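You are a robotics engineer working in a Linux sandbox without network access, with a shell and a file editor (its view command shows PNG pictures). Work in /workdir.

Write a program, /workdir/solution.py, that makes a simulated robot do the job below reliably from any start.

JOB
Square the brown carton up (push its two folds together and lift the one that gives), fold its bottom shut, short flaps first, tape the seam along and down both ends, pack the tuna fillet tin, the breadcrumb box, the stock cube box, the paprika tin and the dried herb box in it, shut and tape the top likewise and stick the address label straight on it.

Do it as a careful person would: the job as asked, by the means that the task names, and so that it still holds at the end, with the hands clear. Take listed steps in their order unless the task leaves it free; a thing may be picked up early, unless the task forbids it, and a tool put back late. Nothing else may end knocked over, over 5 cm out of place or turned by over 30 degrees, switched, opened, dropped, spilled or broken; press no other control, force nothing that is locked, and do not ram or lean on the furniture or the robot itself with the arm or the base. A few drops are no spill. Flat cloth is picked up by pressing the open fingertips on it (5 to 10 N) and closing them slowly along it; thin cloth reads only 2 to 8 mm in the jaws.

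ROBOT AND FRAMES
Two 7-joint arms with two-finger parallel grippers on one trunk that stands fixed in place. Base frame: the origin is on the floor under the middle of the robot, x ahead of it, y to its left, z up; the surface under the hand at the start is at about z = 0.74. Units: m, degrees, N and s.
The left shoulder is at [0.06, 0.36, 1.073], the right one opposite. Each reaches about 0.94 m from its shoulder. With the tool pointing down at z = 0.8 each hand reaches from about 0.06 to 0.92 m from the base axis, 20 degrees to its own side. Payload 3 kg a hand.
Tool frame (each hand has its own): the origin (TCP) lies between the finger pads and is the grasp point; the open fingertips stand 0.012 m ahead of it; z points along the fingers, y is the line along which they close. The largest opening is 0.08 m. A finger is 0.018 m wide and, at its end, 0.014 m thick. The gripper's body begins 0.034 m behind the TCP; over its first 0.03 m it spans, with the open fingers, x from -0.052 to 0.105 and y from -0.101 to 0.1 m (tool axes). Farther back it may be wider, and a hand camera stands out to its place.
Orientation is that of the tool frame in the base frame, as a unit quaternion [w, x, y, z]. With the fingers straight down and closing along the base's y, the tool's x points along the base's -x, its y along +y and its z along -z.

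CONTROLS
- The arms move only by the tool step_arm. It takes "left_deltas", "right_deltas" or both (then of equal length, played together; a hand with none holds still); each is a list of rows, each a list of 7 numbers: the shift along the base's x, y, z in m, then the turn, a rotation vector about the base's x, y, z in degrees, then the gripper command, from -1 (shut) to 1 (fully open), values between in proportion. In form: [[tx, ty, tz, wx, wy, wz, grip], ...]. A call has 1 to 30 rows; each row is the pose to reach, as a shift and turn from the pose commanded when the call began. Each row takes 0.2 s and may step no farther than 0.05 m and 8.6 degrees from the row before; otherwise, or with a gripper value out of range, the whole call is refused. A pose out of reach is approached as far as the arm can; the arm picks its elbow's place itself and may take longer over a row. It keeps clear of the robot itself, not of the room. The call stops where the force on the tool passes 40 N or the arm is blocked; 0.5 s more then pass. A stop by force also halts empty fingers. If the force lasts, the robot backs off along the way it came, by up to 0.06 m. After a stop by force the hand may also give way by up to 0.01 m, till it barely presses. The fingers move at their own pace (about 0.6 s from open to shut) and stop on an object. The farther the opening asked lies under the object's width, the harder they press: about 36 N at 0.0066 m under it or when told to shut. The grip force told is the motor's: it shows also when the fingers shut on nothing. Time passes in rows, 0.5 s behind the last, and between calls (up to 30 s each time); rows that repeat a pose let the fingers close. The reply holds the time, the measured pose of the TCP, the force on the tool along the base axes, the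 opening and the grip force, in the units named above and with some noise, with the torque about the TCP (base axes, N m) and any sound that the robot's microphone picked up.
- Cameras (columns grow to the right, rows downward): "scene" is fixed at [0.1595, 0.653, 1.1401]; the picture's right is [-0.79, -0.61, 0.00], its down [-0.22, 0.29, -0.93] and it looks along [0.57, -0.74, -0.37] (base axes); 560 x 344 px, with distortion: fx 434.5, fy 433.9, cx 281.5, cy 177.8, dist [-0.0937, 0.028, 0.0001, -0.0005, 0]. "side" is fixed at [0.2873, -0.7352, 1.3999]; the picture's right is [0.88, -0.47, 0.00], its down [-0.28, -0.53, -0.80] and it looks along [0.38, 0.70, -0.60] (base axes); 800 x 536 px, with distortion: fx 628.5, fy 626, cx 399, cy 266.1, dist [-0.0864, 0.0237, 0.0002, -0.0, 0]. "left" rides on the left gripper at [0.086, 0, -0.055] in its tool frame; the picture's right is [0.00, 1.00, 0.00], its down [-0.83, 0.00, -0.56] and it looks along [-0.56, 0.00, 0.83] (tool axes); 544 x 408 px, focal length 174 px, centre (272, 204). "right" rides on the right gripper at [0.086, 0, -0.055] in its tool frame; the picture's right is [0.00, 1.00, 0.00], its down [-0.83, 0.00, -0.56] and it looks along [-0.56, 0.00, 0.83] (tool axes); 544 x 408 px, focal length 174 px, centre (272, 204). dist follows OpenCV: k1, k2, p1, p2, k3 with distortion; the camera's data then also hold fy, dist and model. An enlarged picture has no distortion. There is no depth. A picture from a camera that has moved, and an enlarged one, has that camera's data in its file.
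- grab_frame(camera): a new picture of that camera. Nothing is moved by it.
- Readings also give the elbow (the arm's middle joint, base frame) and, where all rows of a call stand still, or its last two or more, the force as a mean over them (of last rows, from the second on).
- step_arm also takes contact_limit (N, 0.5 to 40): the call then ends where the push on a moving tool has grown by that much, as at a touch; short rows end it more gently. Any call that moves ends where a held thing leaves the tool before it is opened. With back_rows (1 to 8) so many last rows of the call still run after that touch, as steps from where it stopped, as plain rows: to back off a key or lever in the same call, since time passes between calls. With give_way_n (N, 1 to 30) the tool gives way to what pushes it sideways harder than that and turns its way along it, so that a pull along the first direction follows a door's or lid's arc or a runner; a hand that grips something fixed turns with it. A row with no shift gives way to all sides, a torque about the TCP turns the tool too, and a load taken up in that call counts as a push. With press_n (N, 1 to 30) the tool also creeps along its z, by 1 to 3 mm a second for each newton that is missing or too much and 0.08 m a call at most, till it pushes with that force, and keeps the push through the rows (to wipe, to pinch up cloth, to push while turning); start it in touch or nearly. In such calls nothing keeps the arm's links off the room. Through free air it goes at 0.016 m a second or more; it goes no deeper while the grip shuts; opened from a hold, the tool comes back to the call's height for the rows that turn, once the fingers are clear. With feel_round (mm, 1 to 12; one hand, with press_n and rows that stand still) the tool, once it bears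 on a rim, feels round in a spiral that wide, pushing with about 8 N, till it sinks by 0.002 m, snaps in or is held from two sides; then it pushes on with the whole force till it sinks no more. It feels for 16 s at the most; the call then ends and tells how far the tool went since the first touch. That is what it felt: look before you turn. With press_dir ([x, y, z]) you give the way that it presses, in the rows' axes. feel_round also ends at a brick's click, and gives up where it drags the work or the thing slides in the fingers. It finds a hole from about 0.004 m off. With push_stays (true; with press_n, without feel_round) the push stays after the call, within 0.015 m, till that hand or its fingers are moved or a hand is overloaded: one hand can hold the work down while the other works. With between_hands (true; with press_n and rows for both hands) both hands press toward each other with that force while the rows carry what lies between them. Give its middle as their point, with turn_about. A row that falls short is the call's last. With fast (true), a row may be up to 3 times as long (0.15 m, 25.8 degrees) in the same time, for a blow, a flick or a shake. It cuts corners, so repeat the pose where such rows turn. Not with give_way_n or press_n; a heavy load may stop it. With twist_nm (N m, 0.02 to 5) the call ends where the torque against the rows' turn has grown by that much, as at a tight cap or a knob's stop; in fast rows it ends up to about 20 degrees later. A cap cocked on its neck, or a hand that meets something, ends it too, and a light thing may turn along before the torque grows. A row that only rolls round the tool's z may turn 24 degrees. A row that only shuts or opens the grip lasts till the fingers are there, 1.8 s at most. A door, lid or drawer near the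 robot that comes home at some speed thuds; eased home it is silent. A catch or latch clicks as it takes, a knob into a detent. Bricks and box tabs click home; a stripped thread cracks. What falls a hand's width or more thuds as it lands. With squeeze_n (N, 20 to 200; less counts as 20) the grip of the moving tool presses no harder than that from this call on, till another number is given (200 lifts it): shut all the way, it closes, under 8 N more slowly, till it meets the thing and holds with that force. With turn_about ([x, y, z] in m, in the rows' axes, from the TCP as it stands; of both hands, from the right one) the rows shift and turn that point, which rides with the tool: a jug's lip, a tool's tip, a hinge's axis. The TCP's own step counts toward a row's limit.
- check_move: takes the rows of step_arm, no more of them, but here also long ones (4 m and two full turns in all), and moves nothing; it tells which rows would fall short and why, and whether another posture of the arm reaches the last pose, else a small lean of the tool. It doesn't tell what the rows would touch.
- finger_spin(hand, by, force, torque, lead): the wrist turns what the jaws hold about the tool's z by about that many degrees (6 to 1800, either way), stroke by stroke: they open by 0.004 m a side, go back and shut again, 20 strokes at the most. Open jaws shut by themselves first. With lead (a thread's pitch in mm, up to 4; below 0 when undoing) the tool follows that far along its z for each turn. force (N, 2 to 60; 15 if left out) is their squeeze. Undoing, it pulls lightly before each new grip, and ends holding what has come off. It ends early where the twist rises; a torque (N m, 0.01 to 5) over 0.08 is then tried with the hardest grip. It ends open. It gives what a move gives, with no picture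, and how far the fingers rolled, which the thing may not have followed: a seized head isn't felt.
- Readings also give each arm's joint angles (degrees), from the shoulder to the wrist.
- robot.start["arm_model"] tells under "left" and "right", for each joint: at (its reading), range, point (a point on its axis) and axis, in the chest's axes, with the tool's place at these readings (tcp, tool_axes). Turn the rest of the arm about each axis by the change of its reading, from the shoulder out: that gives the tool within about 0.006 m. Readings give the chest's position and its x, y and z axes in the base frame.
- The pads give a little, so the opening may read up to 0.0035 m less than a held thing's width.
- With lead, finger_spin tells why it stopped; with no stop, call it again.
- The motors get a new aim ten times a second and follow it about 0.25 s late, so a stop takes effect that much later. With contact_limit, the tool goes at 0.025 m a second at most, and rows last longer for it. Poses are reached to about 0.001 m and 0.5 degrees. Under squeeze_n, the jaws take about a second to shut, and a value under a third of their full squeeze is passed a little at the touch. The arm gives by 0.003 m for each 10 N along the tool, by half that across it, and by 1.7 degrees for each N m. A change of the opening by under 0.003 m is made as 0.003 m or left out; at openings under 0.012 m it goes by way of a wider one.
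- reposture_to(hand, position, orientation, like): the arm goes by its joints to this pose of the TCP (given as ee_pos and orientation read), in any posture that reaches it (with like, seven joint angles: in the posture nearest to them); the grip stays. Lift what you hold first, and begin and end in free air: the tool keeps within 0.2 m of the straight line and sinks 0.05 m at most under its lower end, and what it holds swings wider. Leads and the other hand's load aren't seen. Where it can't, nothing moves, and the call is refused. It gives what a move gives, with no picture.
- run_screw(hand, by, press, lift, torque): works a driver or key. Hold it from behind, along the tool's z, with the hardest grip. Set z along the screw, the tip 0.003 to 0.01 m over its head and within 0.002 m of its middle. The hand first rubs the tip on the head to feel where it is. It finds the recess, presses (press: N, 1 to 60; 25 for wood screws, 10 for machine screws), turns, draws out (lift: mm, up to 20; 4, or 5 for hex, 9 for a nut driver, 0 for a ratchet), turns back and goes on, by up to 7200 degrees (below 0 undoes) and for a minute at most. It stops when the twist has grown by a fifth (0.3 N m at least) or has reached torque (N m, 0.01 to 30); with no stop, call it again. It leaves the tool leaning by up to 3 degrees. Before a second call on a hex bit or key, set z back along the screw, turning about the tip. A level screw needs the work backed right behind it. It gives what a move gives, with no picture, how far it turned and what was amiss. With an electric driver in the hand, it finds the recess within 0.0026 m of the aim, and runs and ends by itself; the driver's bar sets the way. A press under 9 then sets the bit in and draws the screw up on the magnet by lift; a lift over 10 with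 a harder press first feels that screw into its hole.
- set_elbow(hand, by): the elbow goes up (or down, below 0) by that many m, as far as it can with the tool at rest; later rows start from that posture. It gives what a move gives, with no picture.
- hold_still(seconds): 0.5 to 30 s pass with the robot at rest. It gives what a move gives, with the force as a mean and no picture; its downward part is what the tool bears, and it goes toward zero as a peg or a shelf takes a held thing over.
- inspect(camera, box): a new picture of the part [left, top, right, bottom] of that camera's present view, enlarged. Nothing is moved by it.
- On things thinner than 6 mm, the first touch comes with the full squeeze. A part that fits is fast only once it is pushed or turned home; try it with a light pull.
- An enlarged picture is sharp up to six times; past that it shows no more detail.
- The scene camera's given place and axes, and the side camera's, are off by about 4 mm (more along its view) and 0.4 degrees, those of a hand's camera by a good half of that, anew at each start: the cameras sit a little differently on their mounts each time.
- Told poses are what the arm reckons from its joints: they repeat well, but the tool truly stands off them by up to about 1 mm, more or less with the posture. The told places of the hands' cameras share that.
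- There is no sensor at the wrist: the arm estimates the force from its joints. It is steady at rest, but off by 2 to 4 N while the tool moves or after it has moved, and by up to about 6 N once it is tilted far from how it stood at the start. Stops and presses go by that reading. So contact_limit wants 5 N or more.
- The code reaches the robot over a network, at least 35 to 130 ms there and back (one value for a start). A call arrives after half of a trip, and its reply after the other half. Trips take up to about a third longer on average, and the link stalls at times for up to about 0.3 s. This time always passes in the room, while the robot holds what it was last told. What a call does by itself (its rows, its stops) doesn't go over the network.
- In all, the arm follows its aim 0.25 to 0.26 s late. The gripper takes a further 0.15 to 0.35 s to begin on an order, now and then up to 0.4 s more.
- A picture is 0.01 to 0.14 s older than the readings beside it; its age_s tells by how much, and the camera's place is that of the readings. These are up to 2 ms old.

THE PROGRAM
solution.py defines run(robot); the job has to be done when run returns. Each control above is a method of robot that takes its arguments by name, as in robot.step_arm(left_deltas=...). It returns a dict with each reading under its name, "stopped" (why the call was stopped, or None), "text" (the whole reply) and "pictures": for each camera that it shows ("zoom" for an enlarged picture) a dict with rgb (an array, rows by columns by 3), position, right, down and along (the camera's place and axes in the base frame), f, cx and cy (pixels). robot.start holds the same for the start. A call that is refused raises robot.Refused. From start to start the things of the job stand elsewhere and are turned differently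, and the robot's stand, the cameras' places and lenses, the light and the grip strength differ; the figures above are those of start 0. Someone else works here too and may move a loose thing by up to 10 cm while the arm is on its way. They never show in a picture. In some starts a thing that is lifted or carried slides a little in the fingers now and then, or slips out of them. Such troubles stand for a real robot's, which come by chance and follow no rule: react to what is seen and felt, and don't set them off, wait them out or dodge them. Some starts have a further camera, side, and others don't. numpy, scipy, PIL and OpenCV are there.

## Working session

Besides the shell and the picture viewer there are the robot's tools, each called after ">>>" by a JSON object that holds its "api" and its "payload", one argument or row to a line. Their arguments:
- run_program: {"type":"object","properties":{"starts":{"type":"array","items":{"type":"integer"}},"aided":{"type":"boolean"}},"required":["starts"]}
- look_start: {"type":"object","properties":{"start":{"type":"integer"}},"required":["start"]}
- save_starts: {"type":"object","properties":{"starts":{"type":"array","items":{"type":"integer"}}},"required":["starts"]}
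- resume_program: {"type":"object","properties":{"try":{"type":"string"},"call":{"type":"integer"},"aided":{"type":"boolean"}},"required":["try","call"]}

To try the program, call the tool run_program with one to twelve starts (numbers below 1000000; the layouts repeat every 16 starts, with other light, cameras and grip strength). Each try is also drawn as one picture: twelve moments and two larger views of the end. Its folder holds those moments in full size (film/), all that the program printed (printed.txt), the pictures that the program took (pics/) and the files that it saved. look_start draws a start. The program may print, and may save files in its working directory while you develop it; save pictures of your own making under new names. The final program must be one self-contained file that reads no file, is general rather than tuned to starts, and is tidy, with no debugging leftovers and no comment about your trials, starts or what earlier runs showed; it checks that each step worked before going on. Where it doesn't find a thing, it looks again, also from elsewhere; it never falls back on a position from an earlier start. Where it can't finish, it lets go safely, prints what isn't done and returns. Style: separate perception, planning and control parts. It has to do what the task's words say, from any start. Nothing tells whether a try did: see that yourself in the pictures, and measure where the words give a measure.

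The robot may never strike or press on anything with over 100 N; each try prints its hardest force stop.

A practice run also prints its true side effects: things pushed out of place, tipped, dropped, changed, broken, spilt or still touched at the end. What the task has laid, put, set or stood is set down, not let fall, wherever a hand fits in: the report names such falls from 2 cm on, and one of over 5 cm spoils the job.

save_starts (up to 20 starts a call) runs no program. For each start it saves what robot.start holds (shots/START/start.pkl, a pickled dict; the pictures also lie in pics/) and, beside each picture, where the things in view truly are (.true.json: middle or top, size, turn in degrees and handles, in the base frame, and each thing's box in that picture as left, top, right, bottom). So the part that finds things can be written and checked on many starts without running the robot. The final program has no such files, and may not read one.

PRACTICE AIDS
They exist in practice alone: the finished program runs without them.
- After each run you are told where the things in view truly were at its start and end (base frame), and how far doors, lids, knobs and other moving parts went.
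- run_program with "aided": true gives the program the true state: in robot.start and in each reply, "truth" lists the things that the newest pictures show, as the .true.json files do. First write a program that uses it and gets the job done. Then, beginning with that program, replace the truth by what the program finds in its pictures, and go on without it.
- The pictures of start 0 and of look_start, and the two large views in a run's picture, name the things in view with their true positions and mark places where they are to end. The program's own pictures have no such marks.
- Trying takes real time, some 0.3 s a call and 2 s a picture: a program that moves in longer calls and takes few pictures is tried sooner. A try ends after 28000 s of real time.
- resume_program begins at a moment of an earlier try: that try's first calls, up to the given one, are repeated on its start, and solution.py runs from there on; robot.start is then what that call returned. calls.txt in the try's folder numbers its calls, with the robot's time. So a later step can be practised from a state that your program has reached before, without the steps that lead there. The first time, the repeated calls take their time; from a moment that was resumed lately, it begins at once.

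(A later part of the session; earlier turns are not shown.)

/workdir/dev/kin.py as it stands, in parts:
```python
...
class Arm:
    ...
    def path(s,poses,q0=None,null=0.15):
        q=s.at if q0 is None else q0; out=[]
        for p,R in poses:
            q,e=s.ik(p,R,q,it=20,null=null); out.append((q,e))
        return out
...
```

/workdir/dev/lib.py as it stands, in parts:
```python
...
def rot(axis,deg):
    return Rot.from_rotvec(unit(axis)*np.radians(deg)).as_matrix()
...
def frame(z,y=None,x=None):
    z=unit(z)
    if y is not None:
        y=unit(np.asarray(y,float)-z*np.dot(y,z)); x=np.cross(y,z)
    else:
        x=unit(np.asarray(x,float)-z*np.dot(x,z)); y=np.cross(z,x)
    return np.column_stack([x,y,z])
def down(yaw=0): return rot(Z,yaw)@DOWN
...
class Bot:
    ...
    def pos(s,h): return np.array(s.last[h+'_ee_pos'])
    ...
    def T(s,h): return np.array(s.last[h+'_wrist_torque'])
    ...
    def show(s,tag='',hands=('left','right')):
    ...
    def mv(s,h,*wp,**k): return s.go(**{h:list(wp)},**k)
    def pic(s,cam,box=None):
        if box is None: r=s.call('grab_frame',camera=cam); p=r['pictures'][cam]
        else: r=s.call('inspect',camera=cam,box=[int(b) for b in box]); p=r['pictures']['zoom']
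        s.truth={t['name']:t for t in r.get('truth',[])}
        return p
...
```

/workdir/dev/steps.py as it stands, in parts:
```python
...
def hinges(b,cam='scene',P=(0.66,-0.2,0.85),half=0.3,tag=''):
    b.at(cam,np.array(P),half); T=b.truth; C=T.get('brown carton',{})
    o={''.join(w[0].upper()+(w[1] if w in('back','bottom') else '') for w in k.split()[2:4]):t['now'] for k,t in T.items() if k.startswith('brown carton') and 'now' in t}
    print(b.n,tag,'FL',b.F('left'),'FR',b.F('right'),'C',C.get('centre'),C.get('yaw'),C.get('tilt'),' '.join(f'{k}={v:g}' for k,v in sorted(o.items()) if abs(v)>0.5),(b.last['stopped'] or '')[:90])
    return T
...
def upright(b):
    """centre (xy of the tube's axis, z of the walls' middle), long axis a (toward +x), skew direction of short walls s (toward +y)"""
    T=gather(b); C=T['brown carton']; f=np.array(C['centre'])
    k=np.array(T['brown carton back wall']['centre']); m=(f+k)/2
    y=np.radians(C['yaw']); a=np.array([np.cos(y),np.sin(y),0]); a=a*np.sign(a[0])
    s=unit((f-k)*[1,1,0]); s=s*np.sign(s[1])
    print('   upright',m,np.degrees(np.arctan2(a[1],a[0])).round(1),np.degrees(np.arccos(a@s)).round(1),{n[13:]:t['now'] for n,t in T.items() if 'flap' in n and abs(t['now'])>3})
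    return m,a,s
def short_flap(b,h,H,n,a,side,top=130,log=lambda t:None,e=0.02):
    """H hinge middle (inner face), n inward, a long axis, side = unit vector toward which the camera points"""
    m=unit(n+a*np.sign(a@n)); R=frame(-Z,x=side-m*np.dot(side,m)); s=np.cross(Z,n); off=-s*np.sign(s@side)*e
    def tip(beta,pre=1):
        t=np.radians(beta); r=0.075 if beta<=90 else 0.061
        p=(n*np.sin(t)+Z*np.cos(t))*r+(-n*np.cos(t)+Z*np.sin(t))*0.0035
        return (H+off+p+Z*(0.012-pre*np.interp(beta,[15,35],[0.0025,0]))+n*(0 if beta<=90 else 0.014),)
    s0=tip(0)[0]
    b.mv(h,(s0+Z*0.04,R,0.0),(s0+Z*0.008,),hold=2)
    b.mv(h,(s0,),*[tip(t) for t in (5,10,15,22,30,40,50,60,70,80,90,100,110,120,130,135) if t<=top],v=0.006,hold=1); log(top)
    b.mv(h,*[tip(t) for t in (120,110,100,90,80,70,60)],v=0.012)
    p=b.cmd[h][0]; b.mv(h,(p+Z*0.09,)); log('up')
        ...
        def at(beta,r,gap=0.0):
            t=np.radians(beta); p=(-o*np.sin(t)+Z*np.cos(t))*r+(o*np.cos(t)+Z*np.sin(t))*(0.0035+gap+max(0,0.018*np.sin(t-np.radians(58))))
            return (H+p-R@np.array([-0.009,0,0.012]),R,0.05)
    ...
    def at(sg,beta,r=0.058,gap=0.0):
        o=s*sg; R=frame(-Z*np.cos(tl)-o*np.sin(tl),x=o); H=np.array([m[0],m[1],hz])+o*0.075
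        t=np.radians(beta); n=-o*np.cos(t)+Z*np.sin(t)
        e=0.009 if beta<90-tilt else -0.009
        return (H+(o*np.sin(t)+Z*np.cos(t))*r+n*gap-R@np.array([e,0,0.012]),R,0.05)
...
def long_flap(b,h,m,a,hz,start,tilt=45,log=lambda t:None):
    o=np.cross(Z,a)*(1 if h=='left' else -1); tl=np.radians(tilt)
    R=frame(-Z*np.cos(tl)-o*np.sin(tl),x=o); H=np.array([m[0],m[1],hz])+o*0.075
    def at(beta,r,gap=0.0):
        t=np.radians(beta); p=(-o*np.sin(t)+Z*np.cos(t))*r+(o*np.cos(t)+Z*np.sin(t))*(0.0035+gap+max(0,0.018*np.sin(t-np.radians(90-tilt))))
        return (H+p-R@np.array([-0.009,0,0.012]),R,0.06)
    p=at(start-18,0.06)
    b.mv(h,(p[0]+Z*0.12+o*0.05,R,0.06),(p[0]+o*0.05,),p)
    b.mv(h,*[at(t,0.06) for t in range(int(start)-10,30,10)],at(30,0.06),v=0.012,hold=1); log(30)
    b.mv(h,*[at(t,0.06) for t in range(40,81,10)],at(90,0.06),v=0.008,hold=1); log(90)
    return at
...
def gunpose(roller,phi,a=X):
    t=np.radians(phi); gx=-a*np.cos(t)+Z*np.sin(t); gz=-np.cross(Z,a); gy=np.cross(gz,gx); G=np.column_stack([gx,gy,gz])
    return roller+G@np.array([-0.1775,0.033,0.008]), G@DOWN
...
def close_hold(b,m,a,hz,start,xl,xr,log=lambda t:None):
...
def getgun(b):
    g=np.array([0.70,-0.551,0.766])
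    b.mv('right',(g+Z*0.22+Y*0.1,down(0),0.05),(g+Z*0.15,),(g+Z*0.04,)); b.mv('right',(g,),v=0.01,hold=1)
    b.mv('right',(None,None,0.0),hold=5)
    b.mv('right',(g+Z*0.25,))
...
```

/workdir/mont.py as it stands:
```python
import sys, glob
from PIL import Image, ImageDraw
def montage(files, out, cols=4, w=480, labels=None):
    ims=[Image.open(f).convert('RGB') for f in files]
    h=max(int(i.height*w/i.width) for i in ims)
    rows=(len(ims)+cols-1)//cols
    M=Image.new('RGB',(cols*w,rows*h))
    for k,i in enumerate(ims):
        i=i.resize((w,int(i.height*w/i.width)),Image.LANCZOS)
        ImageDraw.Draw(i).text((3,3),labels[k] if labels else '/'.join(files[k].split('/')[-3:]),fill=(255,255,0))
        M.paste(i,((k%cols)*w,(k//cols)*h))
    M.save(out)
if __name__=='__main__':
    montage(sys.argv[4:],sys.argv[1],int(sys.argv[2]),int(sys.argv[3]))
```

>>> {"api": "resume_program", "payload": {
  "try": "043_start0",
  "call": 159,
  "aided": true
}}

```text
start 0: the program ran to its end; ended at 279 s after 6 calls; force stops 0; side effects: none; picture: runs/045_start0/film.png
truly, at the start (base frame, m): brown carton middle [0.739, -0.123, 0.744], turned -105.0 degrees; tuna fillet tin middle [0.571, 0.208, 0.753], turned 135.0 degrees; brown carton inside top [0.701, -0.113, 0.82], turned -105.0 degrees; breadcrumb box middle [0.733, 0.211, 0.756], turned 93.0 degrees; stock cube box middle [0.557, 0.097, 0.752], turned -92.0 degrees; paprika tin middle [0.637, 0.083, 0.755], turned -93.0 degrees; dried herb box middle [0.75, 0.07, 0.753], turned -89.0 degrees; address label middle [0.843, 0.168, 0.815], turned -107.0 degrees; brown carton back bottom flap middle [0.621, -0.247, 0.753], turned to 0.0 degrees (shut 90.0, open 0.0); brown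 carton right bottom flap middle [0.616, -0.282, 0.746], turned to -0.0 degrees (shut 90.0, open 0.0); brown carton front bottom flap middle [0.658, -0.102, 0.744], turned to 0.0 degrees (shut 90.0, open 0.0); slim hot pepper tuna can middle [0.605, 0.363, 0.768], turned -65.0 degrees; brown carton left bottom flap middle [0.671, -0.069, 0.75], turned to 0.0 degrees (shut 90.0, open 0.0); brown carton back wall middle [0.702, -0.268, 0.753], turned to 178.0 degrees (shut 90.0, open 0.0); brown carton right wall middle [0.693, -0.302, 0.746], turned to 2.0 degrees (shut 90.0, open 0.0); slim sweet corn tuna can middle [0.605, 0.445, 0.768], turned -125.0 degrees
truly, at the end (base frame, m): brown carton middle [0.661, -0.113, 0.789], turned -1.0 degrees; tuna fillet tin middle [0.571, 0.208, 0.753], turned 135.0 degrees; brown carton inside top [0.66, -0.19, 0.75], turned -1.0 degrees; breadcrumb box middle [0.733, 0.211, 0.756], turned 93.0 degrees; stock cube box middle [0.557, 0.097, 0.752], turned -92.0 degrees; paprika tin middle [0.637, 0.083, 0.755], turned -93.0 degrees; dried herb box middle [0.75, 0.07, 0.753], turned -89.0 degrees; address label middle [0.843, 0.168, 0.815], turned -107.0 degrees; brown carton left top flap middle [0.553, -0.189, 0.869], turned to 1.2 degrees (shut 90.0, open 0.0); brown carton back top flap middle [0.665, -0.305, 0.837], turned to -87.2 degrees (shut 90.0, open 0.0); brown carton back wall middle [0.666, -0.267, 0.789], turned to 92.5 degrees (shut 90.0, open 0.0); label feeder middle [0.868, 0.16, 0.777], turned -107.0 degrees; brown carton right top flap middle [0.775, -0.191, 0.869], turned to 0.0 degrees (shut 90.0, open 0.0); brown carton left wall middle [0.552, -0.189, 0.789], turned to 87.5 degrees (shut 90.0, open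 0.0); brown carton back bottom flap middle [0.666, -0.229, 0.744], turned to 90.0 degrees (shut 90.0, open 0.0); brown carton left bottom flap middle [0.59, -0.188, 0.748], turned to 89.8 degrees (shut 90.0, open 0.0)
truly, parts that move: brown carton back bottom flap turns from 90 (shut) to 0 (open) degrees: 0 at the start, 0 to 90 on the way, 90 at the end; brown carton right bottom flap turns from 90 (shut) to 0 (open) degrees: -0 at the start, -0 to -0 on the way, -0 at the end; brown carton front bottom flap turns from 90 (shut) to 0 (open) degrees: 0 at the start, 0 to 0 on the way, 0 at the end; brown carton left bottom flap turns from 90 (shut) to 0 (open) degrees: 0 at the start, 0 to 89.8 on the way, 89.8 at the end; brown carton back wall turns from 90 (shut) to 0 (open) degrees: 178 at the start, 92.5 to 178 on the way, 92.5 at the end; brown carton right wall turns from 90 (shut) to 0 (open) degrees: 2 at the start, 2 to 2 on the way, 2 at the end; brown carton left top flap turns from 90 (shut) to 0 (open) degrees: 1.2 at the start, 1.2 to 1.2 on the way, 1.2 at the end; brown carton back top flap turns from 90 (shut) to 0 (open) degrees: -87.2 at the start, -87.2 to -87.2 on the way, -87.2 at the end
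{'name': 'address label', 'centre': [0.843, 0.168, 0.815], 'size': [0.076, 0.114, 0.0], 'yaw': -107.0, 'tilt': 0, 'foot_top_z': [0.814, 0.816]} ['brown carton', 'tuna fillet tin', 'brown carton inside', 'breadcrumb box', 'stock cube box', 'paprika tin', 'dried herb box', 'address label', 'brown carton left top flap', 'brown carton back top flap', 'brown carton back wall', 'brown carton right top flap', 'brown carton left wall', 'brown carton back bottom flap', 'brown carton left bottom flap', 'brown carton front top flap']
[3] t=278.8  |l p[0.7356 0.1687 0.9925] F[ 0.2  0.4 -1.4] T[-0.2  -0.1   0.04] o0.0799 g0.0
```

```bash
cd /workdir; python3 mont.py v/a.png 2 800 $(ls runs/045_start0/pics/*zoom.png | head -4)
```

```text
(no output)
```

View /workdir/v/a.png

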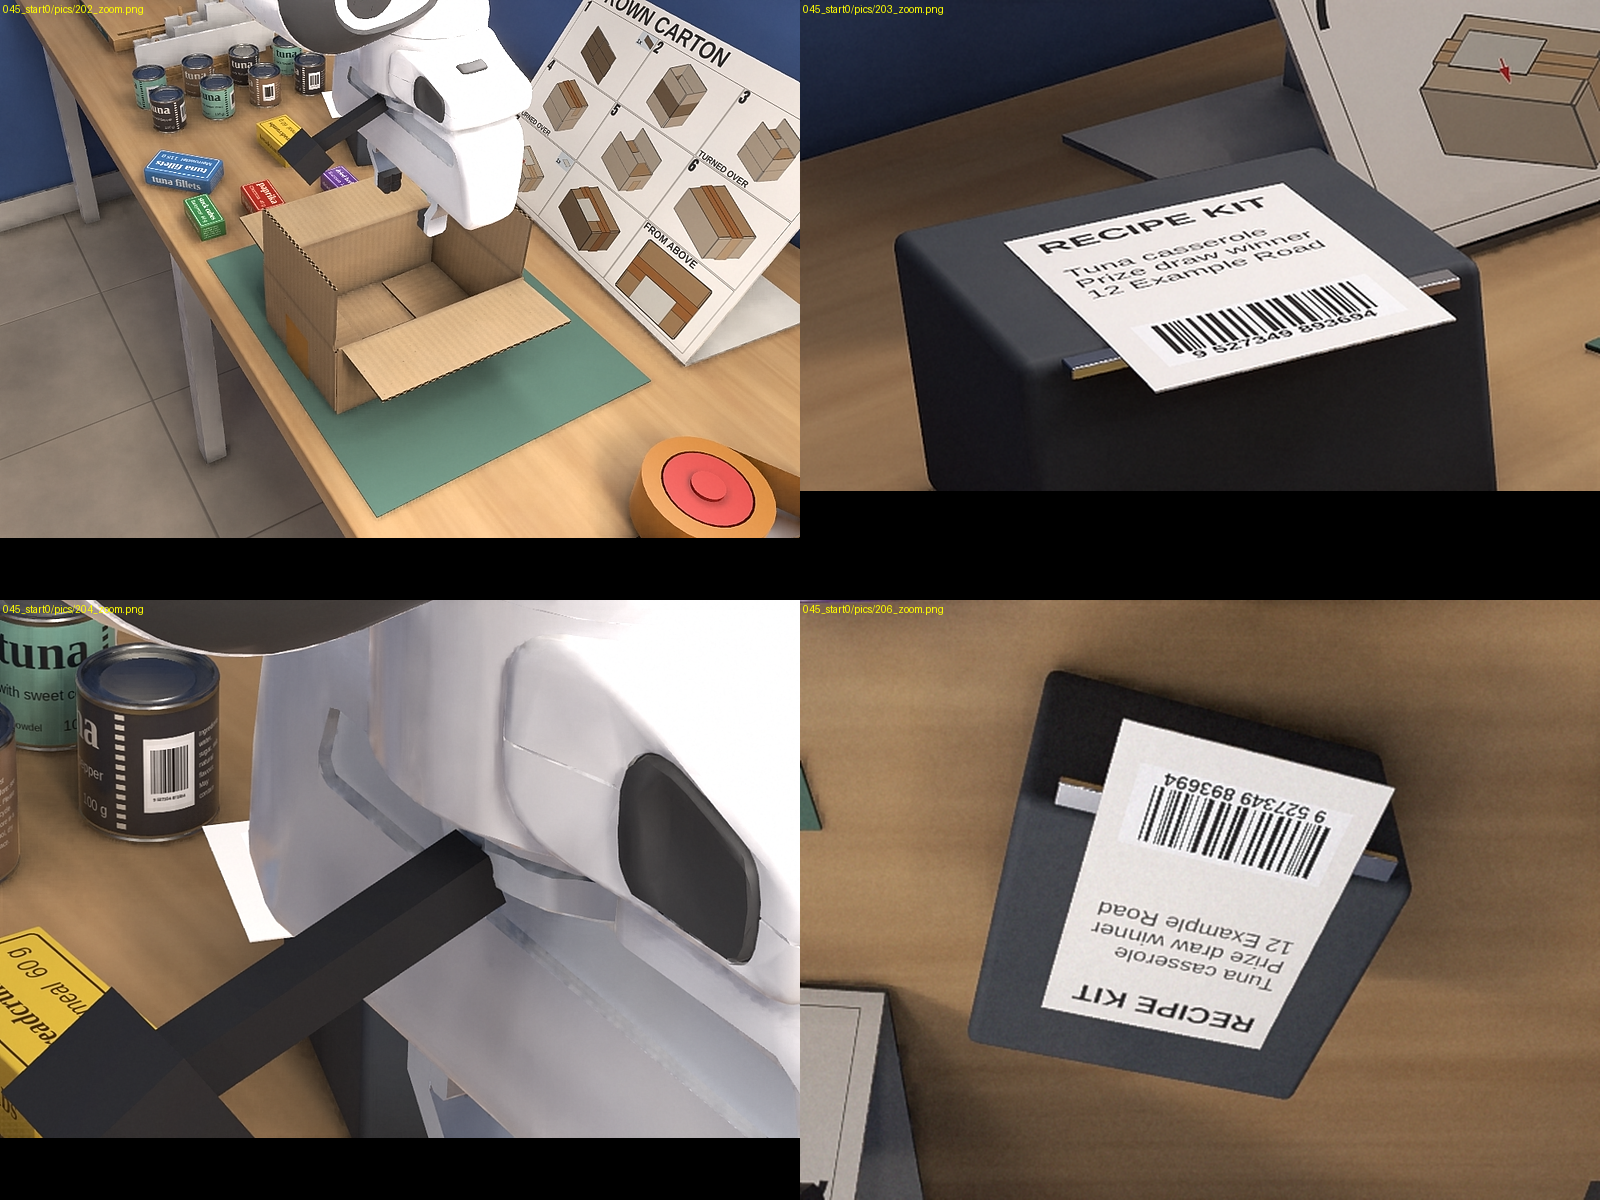

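```bash
cd /workdir; cat > solution.py <<'EOF'
import sys; sys.path.insert(0,'/workdir/dev')
from steps import *
def things(b,tag):
    b.pic('right'); T=b.truth
    print(tag,{k[:6]:(t['centre'],t['yaw'],t.get('tilt')) for k,t in T.items() if k.endswith(('tin','box','carton'))},[l for l in b.last['text'].split('\n') if 'hear' in l.lower()])
def run(robot):
    b=Bot(robot); b.verbose=False
    m=np.array([0.6635,-0.19,0.789]); a=rot(Z,-1)@X; s=np.cross(Z,a)
    home={'left':np.array([0.45,0.45,1.05]),'right':np.array([0.55,-0.45,1.05])}
    b.mv('left',(home['left'],down(0)))
    for h,p,yaw,hgt,w,x,z,py,off in (('right',(0.571,0.208),-45,0.027,0.055,0.053,0,0,0),('left',(0.733,0.211),-87,0.032,0.052,-0.052,0,-180,0),('right',(0.557,0.097),-2,0.024,0.068,0.058,0.7765,0,0.008),('right',(0.637,0.083),-3,0.03,0.066,-0.015,0.7815,0,0),('right',(0.75,0.07),1,0.026,0.06,0.028,0.7765,0,0)):
        R=down(yaw); P=np.array([*p,0.74+hgt])+R[:,0]*off
        b.mv(h,(P+Z*0.2,R,min(0.08,w+0.02)),(P+Z*0.03,)); b.mv(h,(P,),v=0.01,hold=1); b.show('at',(h,))
        b.mv(h,(None,None,0.0),hold=4)
        b.mv(h,(P+Z*0.2,))
        Q=m+a*x; Q[2]=max(0.7915+0.012,z+hgt+0.001); R=down(-1+py+(0.5 if py else 0))
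        if py: b.mv(h,(None,down(-130)))
        b.mv(h,(Q+Z*0.16,R),(Q+Z*0.02,)); b.mv(h,(Q,),v=0.005,hold=1); b.show('put',(h,))
        b.mv(h,(None,None,min(0.08,w+0.006)),hold=4)
        b.mv(h,(Q+Z*0.16,))
        if h=='left': b.mv(h,(home[h],down(-90)))
        else:
            things(b,'in')
            if w==0.055: b.mv(h,(home[h],))
EOF
```

```text
(no output)
```

>>> {"api": "resume_program", "payload": {
  "try": "043_start0",
  "call": 159,
  "aided": true
}}

```text
start 0: the program ran to its end; ended at 375 s after 48 calls; force stops 0; side effects: none; picture: runs/046_start0/film.png
truly, at the start (base frame, m): brown carton middle [0.739, -0.123, 0.744], turned -105.0 degrees; tuna fillet tin middle [0.571, 0.208, 0.753], turned 135.0 degrees; brown carton inside top [0.701, -0.113, 0.82], turned -105.0 degrees; breadcrumb box middle [0.733, 0.211, 0.756], turned 93.0 degrees; stock cube box middle [0.557, 0.097, 0.752], turned -92.0 degrees; paprika tin middle [0.637, 0.083, 0.755], turned -93.0 degrees; dried herb box middle [0.75, 0.07, 0.753], turned -89.0 degrees; address label middle [0.843, 0.168, 0.815], turned -107.0 degrees; brown carton back bottom flap middle [0.621, -0.247, 0.753], turned to 0.0 degrees (shut 90.0, open 0.0); brown carton right bottom flap middle [0.616, -0.282, 0.746], turned to -0.0 degrees (shut 90.0, open 0.0); brown carton front bottom flap middle [0.658, -0.102, 0.744], turned to 0.0 degrees (shut 90.0, open 0.0); slim hot pepper tuna can middle [0.605, 0.363, 0.768], turned -65.0 degrees; brown carton left bottom flap middle [0.671, -0.069, 0.75], turned to 0.0 degrees (shut 90.0, open 0.0); brown carton back wall middle [0.702, -0.268, 0.753], turned to 178.0 degrees (shut 90.0, open 0.0);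 brown carton right wall middle [0.693, -0.302, 0.746], turned to 2.0 degrees (shut 90.0, open 0.0); slim sweet corn tuna can middle [0.605, 0.445, 0.768], turned -125.0 degrees
truly, at the end (base frame, m): brown carton middle [0.662, -0.113, 0.789], turned -1.0 degrees; tuna fillet tin middle [0.717, -0.191, 0.763], turned 179.0 degrees; brown carton inside top [0.661, -0.19, 0.75], turned -1.0 degrees; breadcrumb box middle [0.613, -0.187, 0.767], turned -1.0 degrees; stock cube box middle [0.729, -0.192, 0.788], turned -91.0 degrees; paprika tin middle [0.654, -0.19, 0.793], turned -92.0 degrees; dried herb box middle [0.75, 0.07, 0.753], turned -89.0 degrees; address label middle [0.843, 0.168, 0.815], turned -107.0 degrees; brown carton right top flap middle [0.777, -0.191, 0.869], turned to -1.4 degrees (shut 90.0, open 0.0); brown carton left top flap middle [0.562, -0.189, 0.868], turned to 15.7 degrees (shut 90.0, open 0.0); brown carton back top flap middle [0.666, -0.305, 0.837], turned to -87.2 degrees (shut 90.0, open 0.0); brown carton front top flap middle [0.662, -0.075, 0.837], turned to -87.2 degrees (shut 90.0, open 0.0); brown carton back wall middle [0.666, -0.267, 0.789], turned to 92.5 degrees (shut 90.0, open 0.0); brown carton right wall middle [0.776, -0.192, 0.789], turned to 87.5 degrees (shut 90.0, open 0.0); brown carton right bottom flap middle [0.738, -0.193, 0.747], turned to 89.8 degrees (shut 90.0, open 0.0); brown carton left wall middle [0.552, -0.189, 0.789], turned to 87.5 degrees (shut 90.0, open 0.0)
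truly, parts that move: brown carton back bottom flap turns from 90 (shut) to 0 (open) degrees: 0 at the start, 0 to 90 on the way, 90 at the end; brown carton right bottom flap turns from 90 (shut) to 0 (open) degrees: -0 at the start, -0 to 89.8 on the way, 89.8 at the end; brown carton front bottom flap turns from 90 (shut) to 0 (open) degrees: 0 at the start, 0 to 90.1 on the way, 90.1 at the end; brown carton left bottom flap turns from 90 (shut) to 0 (open) degrees: 0 at the start, 0 to 89.8 on the way, 89.8 at the end; brown carton back wall turns from 90 (shut) to 0 (open) degrees: 178 at the start, 92.5 to 178 on the way, 92.5 at the end; brown carton right wall turns from 90 (shut) to 0 (open) degrees: 2 at the start, 2 to 87.5 on the way, 87.5 at the end; brown carton left top flap turns from 90 (shut) to 0 (open) degrees: 1.2 at the start, 1.2 to 33.7 on the way, 15.7 at the end; brown carton back top flap turns from 90 (shut) to 0 (open) degrees: -87.2 at the start, -87.2 to -87.1 on the way, -87.2 at the end
] o0.0547 g36.4
in {'brown ': ([0.661, -0.113, 0.789], -1.0, 90), 'tuna f': ([0.716, -0.191, 0.763], 179.0, 0), 'breadc': ([0.733, 0.211, 0.756], 93.0, 0), 'stock ': ([0.557, 0.097, 0.752], -92.0, 0), 'paprik': ([0.637, 0.083, 0.755], -93.0, 0), 'dried ': ([0.75, 0.07, 0.753], -89.0, 0)} []
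[13] t=304.6 at |l p[0.7346 0.2114 0.7791] F[-0.9  1.8 11.4] T[-0.29 -0.91  0.01] o0.0716 g0.0 ERR 7mm 1.5deg
[18] t=315.4 put |l p[ 0.6112 -0.1881  0.8033] F[-0.3  1.   0.8] T[-0.22 -0.12 -0.04] o0.05 g36.0
[23] t=328.2 at |r p[0.5497 0.0979 0.7641] F[0.9 0.9 0.3] T[-0.05  0.13  0.07] o0.0796 g0.1
[27] t=336.8 put |r p[ 0.7214 -0.1905  0.8045] F[-1.1  0.7  1.1] T[-0.01 -0.09  0.04] o0.0677 g35.9
in {'brown ': ([0.662, -0.113, 0.789], -1.0, 90), 'tuna f': ([0.717, -0.191, 0.763], 179.0, 0), 'breadc': ([0.611, -0.188, 0.765], -1.0, 0), 'stock ': ([0.729, -0.192, 0.788], -91.0, 0), 'paprik': ([0.637, 0.083, 0.755], -93.0, 0), 'dried ': ([0.75, 0.07, 0.753], -89.0, 0)} []
[32] t=344.8 at |r p[0.6373 0.0839 0.7703] F[0.6 0.8 1.9] T[0.01 0.28 0.01] o0.0799 g0.0
[36] t=352.7 put |r p[ 0.6496 -0.1896  0.8161] F[2.1 1.5 7.2] T[-0.04  0.7   0.  ] o0.0655 g35.8 ERR 4mm 1.0deg
in {'brown ': ([0.662, -0.113, 0.789], -1.0, 90), 'tuna f': ([0.717, -0.191, 0.763], 179.0, 0), 'breadc': ([0.613, -0.187, 0.767], -1.0, 6), 'stock ': ([0.729, -0.192, 0.788], -91.0, 0), 'paprik': ([0.654, -0.19, 0.793], -92.0, 6), 'dried ': ([0.75, 0.07, 0.753], -89.0, 0)} []
   SHORT 40 ['right hand out of reach, approached as far as the arm can: row 7 (row 7: the arm is stretched; short by 0.017 m and 0.0 degrees)'] [[27.1, 69.2, 17.1, 24.2, -16.2, 87.7, 33.2]]
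   SHORT 41 ['right hand out of reach, approached as far as the arm can: row 15 (row 15: the arm is stretched; short by 0.01 m and 0.0 degrees)'] [[30.7, 76.5, 3.5, 29.5, -3.6, 74.1, 31.6]]
[41] t=363.4 at |r p[0.7458 0.0637 0.833 ] F[ 0.7 -0.3 -0.7] T[ 0.12  0.21 -0.04] o0.0799 g0.1 STOP short
   SHORT 43 ['right hand out of reach, approached as far as the arm can: row 3 (row 3: the arm is stretched; short by 0.034 m and 0.0 degrees)'] [[31.5, 70.7, 1.0, 30.5, -1.2, 78.4, 31.2]]
[45] t=371.6 put |r p[ 0.6912 -0.1907  0.8034] F[-0.6  0.1  1.4] T[ 0.13  0.06 -0.02] o0.0 g28.3
in {'brown ': ([0.662, -0.113, 0.789], -1.0, 90), 'tuna f': ([0.717, -0.191, 0.763], 179.0, 0), 'breadc': ([0.613, -0.187, 0.767], -1.0, 6), 'stock ': ([0.729, -0.192, 0.788], -91.0, 0), 'paprik': ([0.654, -0.19, 0.793], -92.0, 6), 'dried ': ([0.75, 0.07, 0.753], -89.0, 0)} []
```

```bash
cd /workdir; tail -1 runs/046_start0/calls.txt; python3 - <<'EOF'
s=open('dev/steps.py').read()
s=s.replace("def short_flap(b,h,H,n,a,side,top=130,log=lambda t:None,e=0.02):","def short_flap(b,h,H,n,a,side,top=130,log=lambda t:None,e=0.02,start=0):")
s=s.replace("s0=tip(0)[0]","s0=tip(start)[0]")
s=s.replace("100,110,120,130,135) if t<=top]","100,110,120,130,135) if start<t<=top]")
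s=s.replace("for t in (120,110,100,90,80,70,60)],v=0.012)","for t in (120,110,100,90,80,70,60,50) if t<top],v=0.012)")
s=s.replace("p=at(start-18,0.06)\n    b.mv(h,(p[0]+Z*0.12+o*0.05,R,0.06),(p[0]+o*0.05,),p)","p=at(start-(18 if start>-60 else 24),0.06)\n    b.mv(h,(p[0]+Z*0.12+o*0.06,R,0.06),(p[0]+o*0.05,),p)")
open('dev/steps.py','w').write(s)
EOF
cat > solution.py <<'EOF'
import sys; sys.path.insert(0,'/workdir/dev')
from steps import *
def run(robot):
    b=Bot(robot); b.verbose=False
    log=lambda t: hinges(b,'side',(0.66,-0.2,0.85),0.25,t)
    m=np.array([0.664,-0.19,0.789]); a=rot(Z,-1)@X; s=np.cross(Z,a)
    b.mv('right',(b.pos('right')+Z*0.03-Y*0.05,down(80),0.0))
    for e,top,st in ((-1,120,16),(1,110,0)):
        short_flap(b,'right',m+a*e*0.1115+Z*0.042,-e*rot(Z,2.5)@a,a,-Y,top,log,start=st)
    close_hold(b,m,a,0.835,-87,-0.09,0.05,log)
    getgun(b); log('gun')
EOF
```

```text
207 375.4 s grab_frame
```

>>> {"api": "resume_program", "payload": {
  "try": "046_start0",
  "call": 207,
  "aided": true
}}

```text
start 0: the program ran to its end; ended at 458 s after 43 calls; force stops 0; side effects: rk carton back top is still touched; rk gun is still touched; picture: runs/047_start0/film.png
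truly, at the start (base frame, m): brown carton middle [0.739, -0.123, 0.744], turned -105.0 degrees; tuna fillet tin middle [0.571, 0.208, 0.753], turned 135.0 degrees; brown carton inside top [0.701, -0.113, 0.82], turned -105.0 degrees; breadcrumb box middle [0.733, 0.211, 0.756], turned 93.0 degrees; stock cube box middle [0.557, 0.097, 0.752], turned -92.0 degrees; paprika tin middle [0.637, 0.083, 0.755], turned -93.0 degrees; dried herb box middle [0.75, 0.07, 0.753], turned -89.0 degrees; address label middle [0.843, 0.168, 0.815], turned -107.0 degrees; brown carton back bottom flap middle [0.621, -0.247, 0.753], turned to 0.0 degrees (shut 90.0, open 0.0); brown carton right bottom flap middle [0.616, -0.282, 0.746], turned to -0.0 degrees (shut 90.0, open 0.0); brown carton front bottom flap middle [0.658, -0.102, 0.744], turned to 0.0 degrees (shut 90.0, open 0.0); slim hot pepper tuna can middle [0.605, 0.363, 0.768], turned -65.0 degrees; brown carton left bottom flap middle [0.671, -0.069, 0.75], turned to 0.0 degrees (shut 90.0, open 0.0); brown carton back wall middle [0.702, -0.268, 0.753], turned to 178.0 degrees (shut 90.0, open 0.0); brown carton right wall middle [0.693, -0.302, 0.746], turned to 2.0 degrees (shut 90.0, open 0.0); slim sweet corn tuna can middle [0.605, 0.445, 0.768], turned -125.0 degrees
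truly, at the end (base frame, m): brown carton middle [0.675, -0.115, 0.789], turned 1.0 degrees; tuna fillet tin middle [0.732, -0.192, 0.763], turned -180.0 degrees; brown carton inside top [0.676, -0.192, 0.75], turned 1.0 degrees; breadcrumb box middle [0.63, -0.19, 0.767], turned 1.0 degrees; stock cube box middle [0.744, -0.192, 0.788], turned -90.0 degrees; paprika tin middle [0.671, -0.191, 0.793], turned -89.0 degrees; dried herb box middle [0.75, 0.07, 0.753], turned -89.0 degrees; address label middle [0.843, 0.168, 0.815], turned -107.0 degrees; brown carton left top flap middle [0.605, -0.191, 0.831], turned to 90.0 degrees (shut 90.0, open 0.0); brown carton left wall middle [0.567, -0.194, 0.789], turned to 87.4 degrees (shut 90.0, open 0.0); red tape gun middle [0.739, -0.534, 1.018], turned 0.0 degrees; brown carton left bottom flap middle [0.605, -0.191, 0.747], turned to 89.7 degrees (shut 90.0, open 0.0); brown carton back top flap middle [0.683, -0.23, 0.835], turned to 90.3 degrees (shut 90.0, open 0.0); brown carton front top flap middle [0.675, -0.126, 0.872], turned to 16.7 degrees (shut 90.0, open 0.0); brown carton back wall middle [0.683, -0.269, 0.789], turned to 92.6 degrees (shut 90.0, open 0.0); brown carton front bottom flap middle [0.675, -0.153, 0.744], turned to 90.0 degrees (shut 90.0, open 0.0)
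truly, parts that move: brown carton back bottom flap turns from 90 (shut) to 0 (open) degrees: 0 at the start, 0 to 90 on the way, 90 at the end; brown carton right bottom flap turns from 90 (shut) to 0 (open) degrees: -0 at the start, -0 to 89.8 on the way, 89.7 at the end; brown carton front bottom flap turns from 90 (shut) to 0 (open) degrees: 0 at the start, 0 to 90.1 on the way, 90 at the end; brown carton left bottom flap turns from 90 (shut) to 0 (open) degrees: 0 at the start, 0 to 89.8 on the way, 89.7 at the end; brown carton back wall turns from 90 (shut) to 0 (open) degrees: 178 at the start, 92.5 to 178 on the way, 92.6 at the end; brown carton right wall turns from 90 (shut) to 0 (open) degrees: 2 at the start, 2 to 87.5 on the way, 87.5 at the end; brown carton left top flap turns from 90 (shut) to 0 (open) degrees: 1.2 at the start, 1.2 to 112.1 on the way, 90 at the end; brown carton back top flap turns from 90 (shut) to 0 (open) degrees: -87.2 at the start, -89.9 to 90.3 on the way, 90.3 at the end
5 120 FL [-0.2  1.3 -0.4] FR [ 1.  -0.4 14.7] C [0.662, -0.113, 0.789] -1.0 90 BaBo=90 BaW=92.5 FBo=90 FT=-87.3 LBo=89.7 LT=112.1 LW=87.5 RBo=89.7 
8 up FL [-1.6  1.  -0.1] FR [ 2.3  0.7 -1.5] C [0.662, -0.113, 0.789] -1.0 90 BaT=-87.1 BaW=92.5 FBo=90 FT=-87.3 LBo=89.7 LT=59.9 LW=87.5 RT=-1.5 
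12 110 FL [-1.   1.  -0.5] FR [-0.7  0.9  4.9] C [0.663, -0.113, 0.789] -1.0 90 BaBo=90 BaW=92.5 FBo=90 FT=-87.3 LT=68.4 RBo=89.7 RT=106.8 RW=87.5 
15 up FL [-0.8  0.6  0.5] FR [ 0.6  0.6 -1.6] C [0.663, -0.113, 0.789] -1.0 90 BaT=-87.1 BaW=92.5 FBo=90 FT=-87.3 LT=59.9 RBo=89.7 RT=54.4 RW=87.5 
18 held FL [-0.1  0.8 -1.1] FR [-0.6  0.8  5.5] C [0.673, -0.113, 0.789] 1.0 90 BaBo=90 BaT=-87 BaW=92.5 FBo=90 LBo=89.7 LT=88.5 LW=87.5 RT=85.7 
21 30 FL [ 0.1 -0.5 -0.9] FR [-0.7  1.2  3.5] C [0.674, -0.113, 0.789] 1.0 90 BaBo=90 BaT=-87 BaW=92.5 FT=28.8 LBo=89.7 LT=88.4 LW=87.5 RT=85.5 
23 90 FL [0.2 0.3 5.6] FR [-0.1  2.1  0.5] C [0.675, -0.116, 0.789] 1.0 90 BaBo=90 BaT=-87 BaW=92.5 FBo=90 FT=85 LT=89.6 LW=87.5 RT=89.2 
25 out FL [-0.8  1.   4.7] FR [ 0.   1.3 -0.1] C [0.674, -0.116, 0.789] 1.0 90 BaBo=90 BaW=92.5 FBo=90 FT=85.7 LBo=89.7 LT=89.6 LW=87.5 RT=89.2 
28 30 FL [-1.2 -1.3  4.9] FR [ 0.9 -2.7 -1.6] C [0.674, -0.116, 0.789] 1.0 90 BaT=31.3 BaW=92.5 FBo=90 FT=85.8 LBo=89.7 LT=89.6 LW=87.5 RT=89.2 
30 90 FL [-0.9 -1.7  4.8] FR [ 0.3 -1.4  3.9] C [0.674, -0.116, 0.789] 1.0 90 BaBo=90 BaT=85.9 BaW=92.5 FBo=90 FT=85.9 LT=89.6 RT=89.6 RW=87.5 
34 over FL [-0.9  0.1 -2.7] FR [-1.  -1.4  7.6] C [0.674, -0.116, 0.789] 1.0 90 BaBo=90 BaT=90.2 BaW=92.5 FT=20.1 LT=89.9 RBo=89.7 RT=89.9 RW=87.5 
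36 both FL [-2.1 -1.4  5.7] FR [-0.1 -0.9  6.9] C [0.675, -0.115, 0.789] 1.0 90 BaT=90.3 BaW=92.5 FT=16.7 LBo=89.7 LT=90 LW=87.5 RT=90 RW=87.5 
38 free FL [-3.8  0.1  5.1] FR [-0.6  2.2 -0.8] C [0.675, -0.115, 0.789] 1.0 90 BaT=90.3 BaW=92.5 FBo=90 FT=16.7 LBo=89.7 LT=90 LW=87.4 RT=90 
43 gun FL [-3.9  1.2  4.7] FR [-0.3  1.1 -6.8] C [0.675, -0.115, 0.789] 1.0 90 BaT=90.3 BaW=92.6 FBo=90 FT=16.7 LBo=89.7 LT=90 LW=87.4
```

```bash
cd /workdir; cat >> dev/steps.py <<'EOF'
def close_slide(b,m,a,hz,start,log=lambda t:None):
    s=np.cross(Z,a); P=np.array([m[0],m[1],hz+0.012])-s*0.04; R=frame(-Z,x=-s)
    b.mv('right',(P+Z*0.1,R,0.08),(P+Z*0.04,)); b.mv('right',(P-Z*0.001,),v=0.008,hold=1); log('held')
    atl=long_flap(b,'left',m,a,hz,start,45,log)
    b.mv('right',(P+Z*0.12,),(P+Z*0.12-s*0.15,))
    atr=long_flap(b,'right',m+a*0.05,a,hz,start,45,log)
    b.mv('right',atr(96,0.06),v=0.004)
    top=np.array([m[0],m[1],hz+0.00175]); R0=atl(90,0.06)[1]
    def at(x,y,yaw,z):
        R=rot(Z,yaw)@R0; return (top+a*x+s*y+Z*z-R@np.array([0.009,0,0.012]),R,0.06)
    b.mv('left',at(-0.04,0.027,0,0.002),at(-0.06,0.02,20,0.002),at(-0.07,0.0,45,0.002),v=0.01,w=4); log('slid')
    b.mv('left',at(-0.07,0,45,-0.006),v=0.004,hold=1); log('both')
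    b.mv('right',(b.cmd['right'][0]-s*0.08+Z*0.08,)); log('free')
def stroke(b,c,a,log=lambda t:None):
    s=np.cross(Z,a); far=c+a*(0.1118+0.012); g=lambda p,phi=-95:gunpose(p,phi,a)
    b.mv('right',g(far-s*0.15+Z*0.05),g(far+a*0.008+Z*0.025),g(far+a*0.01-Z*0.04),hold=1)
    d=-0.006
    b.mv('right',g(far+a*d-Z*0.04),v=0.003,hold=2); log('far')
    b.mv('right',g(far+a*d-Z*0.005),v=0.005); log('up')
    e=c+a*0.1118
    b.mv('right',*[g(e+0.006*(a*np.cos(t)+Z*np.sin(t))) for t in np.radians([0,45,90])],g(e-a*0.02+Z*0.008),v=0.003); log('edge')
    b.mv('right',g(e-a*0.11+Z*0.008),v=0.008,hold=1); log('top2')
    R=frame(-Z-s,x=s); P=c+s*0.055+a*0.02-R@np.array([0.009,0,0.012])
    p=b.pos('left')
    b.mv('left',(p+Z*0.02,),(p+Z*0.05+s*0.12,),(P+Z*0.03+s*0.06,R,0.06),(P+Z*0.01,))
    b.mv('left',(P-Z*0.003,),v=0.004,hold=1); log('left on')
    n=c-a*0.1118; F=-140
    b.mv('right',g(n+a*0.02+Z*0.006,F),v=0.008,w=4); log('near')
    b.mv('right',g(n-a*0.004+Z*0.006,F),g(n-a*0.014+Z*0.0,F),g(n-a*0.014-Z*0.018,F),v=0.003); log('edge')
    b.mv('right',g(n-a*0.009-Z*0.02,F),v=0.003); log('in')
    b.mv('right',g(n-a*0.009-Z*0.05,F),v=0.005); log('down')
    b.mv('right',g(n-a*0.009-Z*0.05,-128),w=3,hold=2); log('cut')
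    b.mv('right',g(n-a*0.05-Z*0.05,-128),v=0.01); log('away')
    b.mv('right',g(n-a*0.05+Z*0.07-s*0.2,-128))
    b.mv('left',(b.pos('left')+Z*0.05+s*0.05,),(b.pos('left')+Z*0.15+s*0.2,))
def putgun(b):
    g=np.array([0.70,-0.551,0.766])
    b.mv('right',(g+Z*0.25,down(0)),(g+Z*0.02,))
    b.mv('right',(g,),v=0.004,hold=1)
    b.mv('right',(None,None,0.05),hold=3); b.mv('right',(g+Z*0.25,))
EOF
cat > solution.py <<'EOF'
import sys; sys.path.insert(0,'/workdir/dev')
from steps import *
def run(robot):
    b=Bot(robot); b.verbose=False
    def log(t):
        hd=[l for l in b.last['text'].split('\n') if 'hear' in l.lower()]; hinges(b,'side',(0.66,-0.2,0.85),0.25,str(t)+str(hd))
    m=np.array([0.664,-0.19,0.789]); a=rot(Z,-1)@X; s=np.cross(Z,a)
    close_slide(b,m,a,0.835,-87,log)
    m,a,s=upright(b)
    getgun(b)
    stroke(b,np.array([m[0],m[1],0.8368+0.0015]),a,log)
    putgun(b); log('end')
    b.at('scene',np.array([0.66,-0.19,0.83]),0.18)
EOF
grep -n . runs/047_start0/calls.txt | sed -n 218,224p
```

```text
218:218 403.4 s step_arm
219:219 403.5 s inspect
220:220 406.1 s step_arm
221:221 407.3 s step_arm
222:222 407.3 s inspect
223:223 408.9 s step_arm
224:224 410.9 s step_arm
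```

>>> {"api": "resume_program", "payload": {
  "try": "047_start0",
  "call": 221,
  "aided": true
}}

```text
start 0: the program ran to its end; ended at 524 s after 62 calls; force stops 0; side effects: none; picture: runs/048_start0/film.png
truly, at the start (base frame, m): brown carton middle [0.739, -0.123, 0.744], turned -105.0 degrees; tuna fillet tin middle [0.571, 0.208, 0.753], turned 135.0 degrees; brown carton inside top [0.701, -0.113, 0.82], turned -105.0 degrees; breadcrumb box middle [0.733, 0.211, 0.756], turned 93.0 degrees; stock cube box middle [0.557, 0.097, 0.752], turned -92.0 degrees; paprika tin middle [0.637, 0.083, 0.755], turned -93.0 degrees; dried herb box middle [0.75, 0.07, 0.753], turned -89.0 degrees; address label middle [0.843, 0.168, 0.815], turned -107.0 degrees; brown carton back bottom flap middle [0.621, -0.247, 0.753], turned to 0.0 degrees (shut 90.0, open 0.0); brown carton right bottom flap middle [0.616, -0.282, 0.746], turned to -0.0 degrees (shut 90.0, open 0.0); brown carton front bottom flap middle [0.658, -0.102, 0.744], turned to 0.0 degrees (shut 90.0, open 0.0); slim hot pepper tuna can middle [0.605, 0.363, 0.768], turned -65.0 degrees; brown carton left bottom flap middle [0.671, -0.069, 0.75], turned to 0.0 degrees (shut 90.0, open 0.0); brown carton back wall middle [0.702, -0.268, 0.753], turned to 178.0 degrees (shut 90.0, open 0.0); brown carton right wall middle [0.693, -0.302, 0.746], turned to 2.0 degrees (shut 90.0, open 0.0); slim sweet corn tuna can middle [0.605, 0.445, 0.768], turned -125.0 degrees
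truly, at the end (base frame, m): brown carton middle [0.664, -0.114, 0.789], turned -1.0 degrees; tuna fillet tin middle [0.719, -0.192, 0.763], turned 178.0 degrees; breadcrumb box middle [0.618, -0.188, 0.766], turned 1.0 degrees; stock cube box middle [0.731, -0.193, 0.788], turned -91.0 degrees; paprika tin middle [0.658, -0.191, 0.793], turned -89.0 degrees; dried herb box middle [0.75, 0.07, 0.753], turned -89.0 degrees; address label middle [0.843, 0.168, 0.815], turned -107.0 degrees; red tape gun middle [0.742, -0.534, 0.769], turned 0.0 degrees; brown carton front top flap middle [0.663, -0.152, 0.835], turned to 90.3 degrees (shut 90.0, open 0.0); label feeder middle [0.868, 0.16, 0.777], turned -107.0 degrees; video lamp middle [0.815, -0.735, 0.842], turned -90.0 degrees; brown carton right top flap middle [0.74, -0.194, 0.831], turned to 90.0 degrees (shut 90.0, open 0.0); red plug middle [0.576, -0.675, 0.746], turned -90.0 degrees; brown carton left top flap middle [0.592, -0.189, 0.831], turned to 90.0 degrees (shut 90.0, open 0.0); red lead middle [0.678, -0.745, 0.743]; brown carton front bottom flap middle [0.663, -0.152, 0.744], turned to 90.0 degrees (shut 90.0, open 0.0)
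truly, parts that move: brown carton back bottom flap turns from 90 (shut) to 0 (open) degrees: 0 at the start, 0 to 90 on the way, 90 at the end; brown carton right bottom flap turns from 90 (shut) to 0 (open) degrees: -0 at the start, -0 to 89.7 on the way, 89.7 at the end; brown carton front bottom flap turns from 90 (shut) to 0 (open) degrees: 0 at the start, 0 to 90 on the way, 90 at the end; brown carton left bottom flap turns from 90 (shut) to 0 (open) degrees: 0 at the start, 0 to 89.7 on the way, 89.7 at the end; brown carton back wall turns from 90 (shut) to 0 (open) degrees: 178 at the start, 92.5 to 178 on the way, 92.5 at the end; brown carton right wall turns from 90 (shut) to 0 (open) degrees: 2 at the start, 2 to 87.5 on the way, 87.5 at the end; brown carton right top flap turns from 90 (shut) to 0 (open) degrees: -1.5 at the start, -1.5 to 106.8 on the way, 90 at the end; brown carton left top flap turns from 90 (shut) to 0 (open) degrees: 15.7 at the start, 15.7 to 112.1 on the way, 90 at the end
-0.114, 0.789] -1.0 90 BaT=90.3 BaW=92.5 FT=90.3 LBo=89.7 LT=90 LW=87.5 RBo=89.7 RT=90 RW=87.5 
21 free[] FL [-1.2  0.8  8.5] FR [ 0.2  2.5 -2.7] C [0.664, -0.114, 0.789] -1.0 90 BaBo=90 BaT=90.1 BaW=92.5 FBo=90 FT=90.1 LBo=89.7 LT=89.8 LW=87.5 RT=89.8 
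   upright [ 0.666 -0.191  0.789] -1.0 92.5 {'left top flap': 89.8, 'front top flap': 90.1, 'back top flap': 90.1, 'left bottom flap': 89.7, 'front bottom flap': 90.0, 'back bottom flap': 90.0, 'right top flap': 89.8}
   SHORT 28 ['right hand out of reach, approached as far as the arm can: row 8 (row 8: the arm is stretched; short by 0.015 m and 7.0 degrees)'] [[-24.1, 64.0, 20.2, 26.8, 15.8, 117.4, 23.7]]
33 far['heard: rip'] FL [-1.4 -0.2  8.8] FR [ 5.1  1.2 -5.8] C [0.664, -0.114, 0.789] -1.0 90 BaBo=90 BaT=90.3 BaW=92.5 FBo=90 FT=90.3 LBo=89.7 LT=90 LW=87.5 
35 up['heard: rip'] FL [-1.3 -0.4  8.8] FR [ 3.3  2.2 -8.2] C [0.664, -0.114, 0.789] -1.0 90 BaBo=90 BaT=90.3 BaW=92.5 FBo=90 FT=90.3 LBo=89.7 LT=90 LW=87.5 
37 edge['heard: rip'] FL [-1.2 -0.1  8.5] FR [ 8.6  2.1 -2. ] C [0.664, -0.114, 0.789] -1.0 90 BaBo=90 BaT=90.3 BaW=92.5 FBo=90 FT=90.3 LBo=89.7 LT=90 LW=87.5 
39 top2['heard: rip'] FL [-0.4 -1.2  8. ] FR [1.8 2.7 9.2] C [0.664, -0.114, 0.789] -1.0 90 BaBo=90 BaT=90.3 BaW=92.5 FBo=90 FT=90.3 LBo=89.7 LT=90 LW=87.5 
42 left on[] FL [-1.  -0.8  2.9] FR [ 1.4  3.6 11.4] C [0.664, -0.114, 0.789] -1.0 90 BaBo=90 BaT=90.3 FBo=90 FT=90.3 LT=90 RBo=89.7 RT=90 RW=87.5 
44 near['heard: rip, rip, rip, rip'] FL [-2.3  0.4  4.1] FR [ 1.4  1.8 -0.9] C [0.664, -0.114, 0.789] -1.0 90 BaBo=90 BaT=90.3 FBo=90 FT=90.3 LT=90 RBo=89.7 RT=90 RW=87.5 
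46 edge['heard: rip, rip'] FL [-1.6 -0.5  3.5] FR [0.2 2.8 6.7] C [0.664, -0.114, 0.789] -1.0 90 BaBo=90 BaT=90.3 FBo=90 FT=90.3 LT=90 RBo=89.7 RT=90 RW=87.5 
48 in[] FL [-1.3 -0.1  3.9] FR [-2.5  3.   6.8] C [0.664, -0.114, 0.789] -1.0 90 BaBo=90 BaT=90.3 FBo=90 FT=90.3 LT=90 RBo=89.7 RT=90 RW=87.5 
50 down['heard: rip'] FL [-1.8  0.5  4.1] FR [-2.1  0.8 11.4] C [0.664, -0.114, 0.789] -1.0 90 BaBo=90 BaT=90.3 FBo=90 FT=90.3 LT=90 RBo=89.7 RT=90 RW=87.5 
52 cut['heard: rip'] FL [-1.  -0.3  3.4] FR [-3.2  2.2 14.4] C [0.664, -0.114, 0.789] -1.0 90 BaBo=90 BaT=90.3 FBo=90 FT=90.3 LT=90 RBo=89.7 RT=90 RW=87.5 
54 away['heard: rip'] FL [-1.4  0.2  3.3] FR [ 2.2  2.9 11.6] C [0.664, -0.114, 0.789] -1.0 90 BaBo=90 BaT=90.3 FBo=90 FT=90.3 LT=90 RBo=89.7 RT=90 RW=87.5 
61 end[] FL [-1.8 -1.3 -1.2] FR [-0.5  0.8 -0.5] C [0.664, -0.114, 0.789] -1.0 90 FBo=90 FT=90.3 LT=90 RT=90
```

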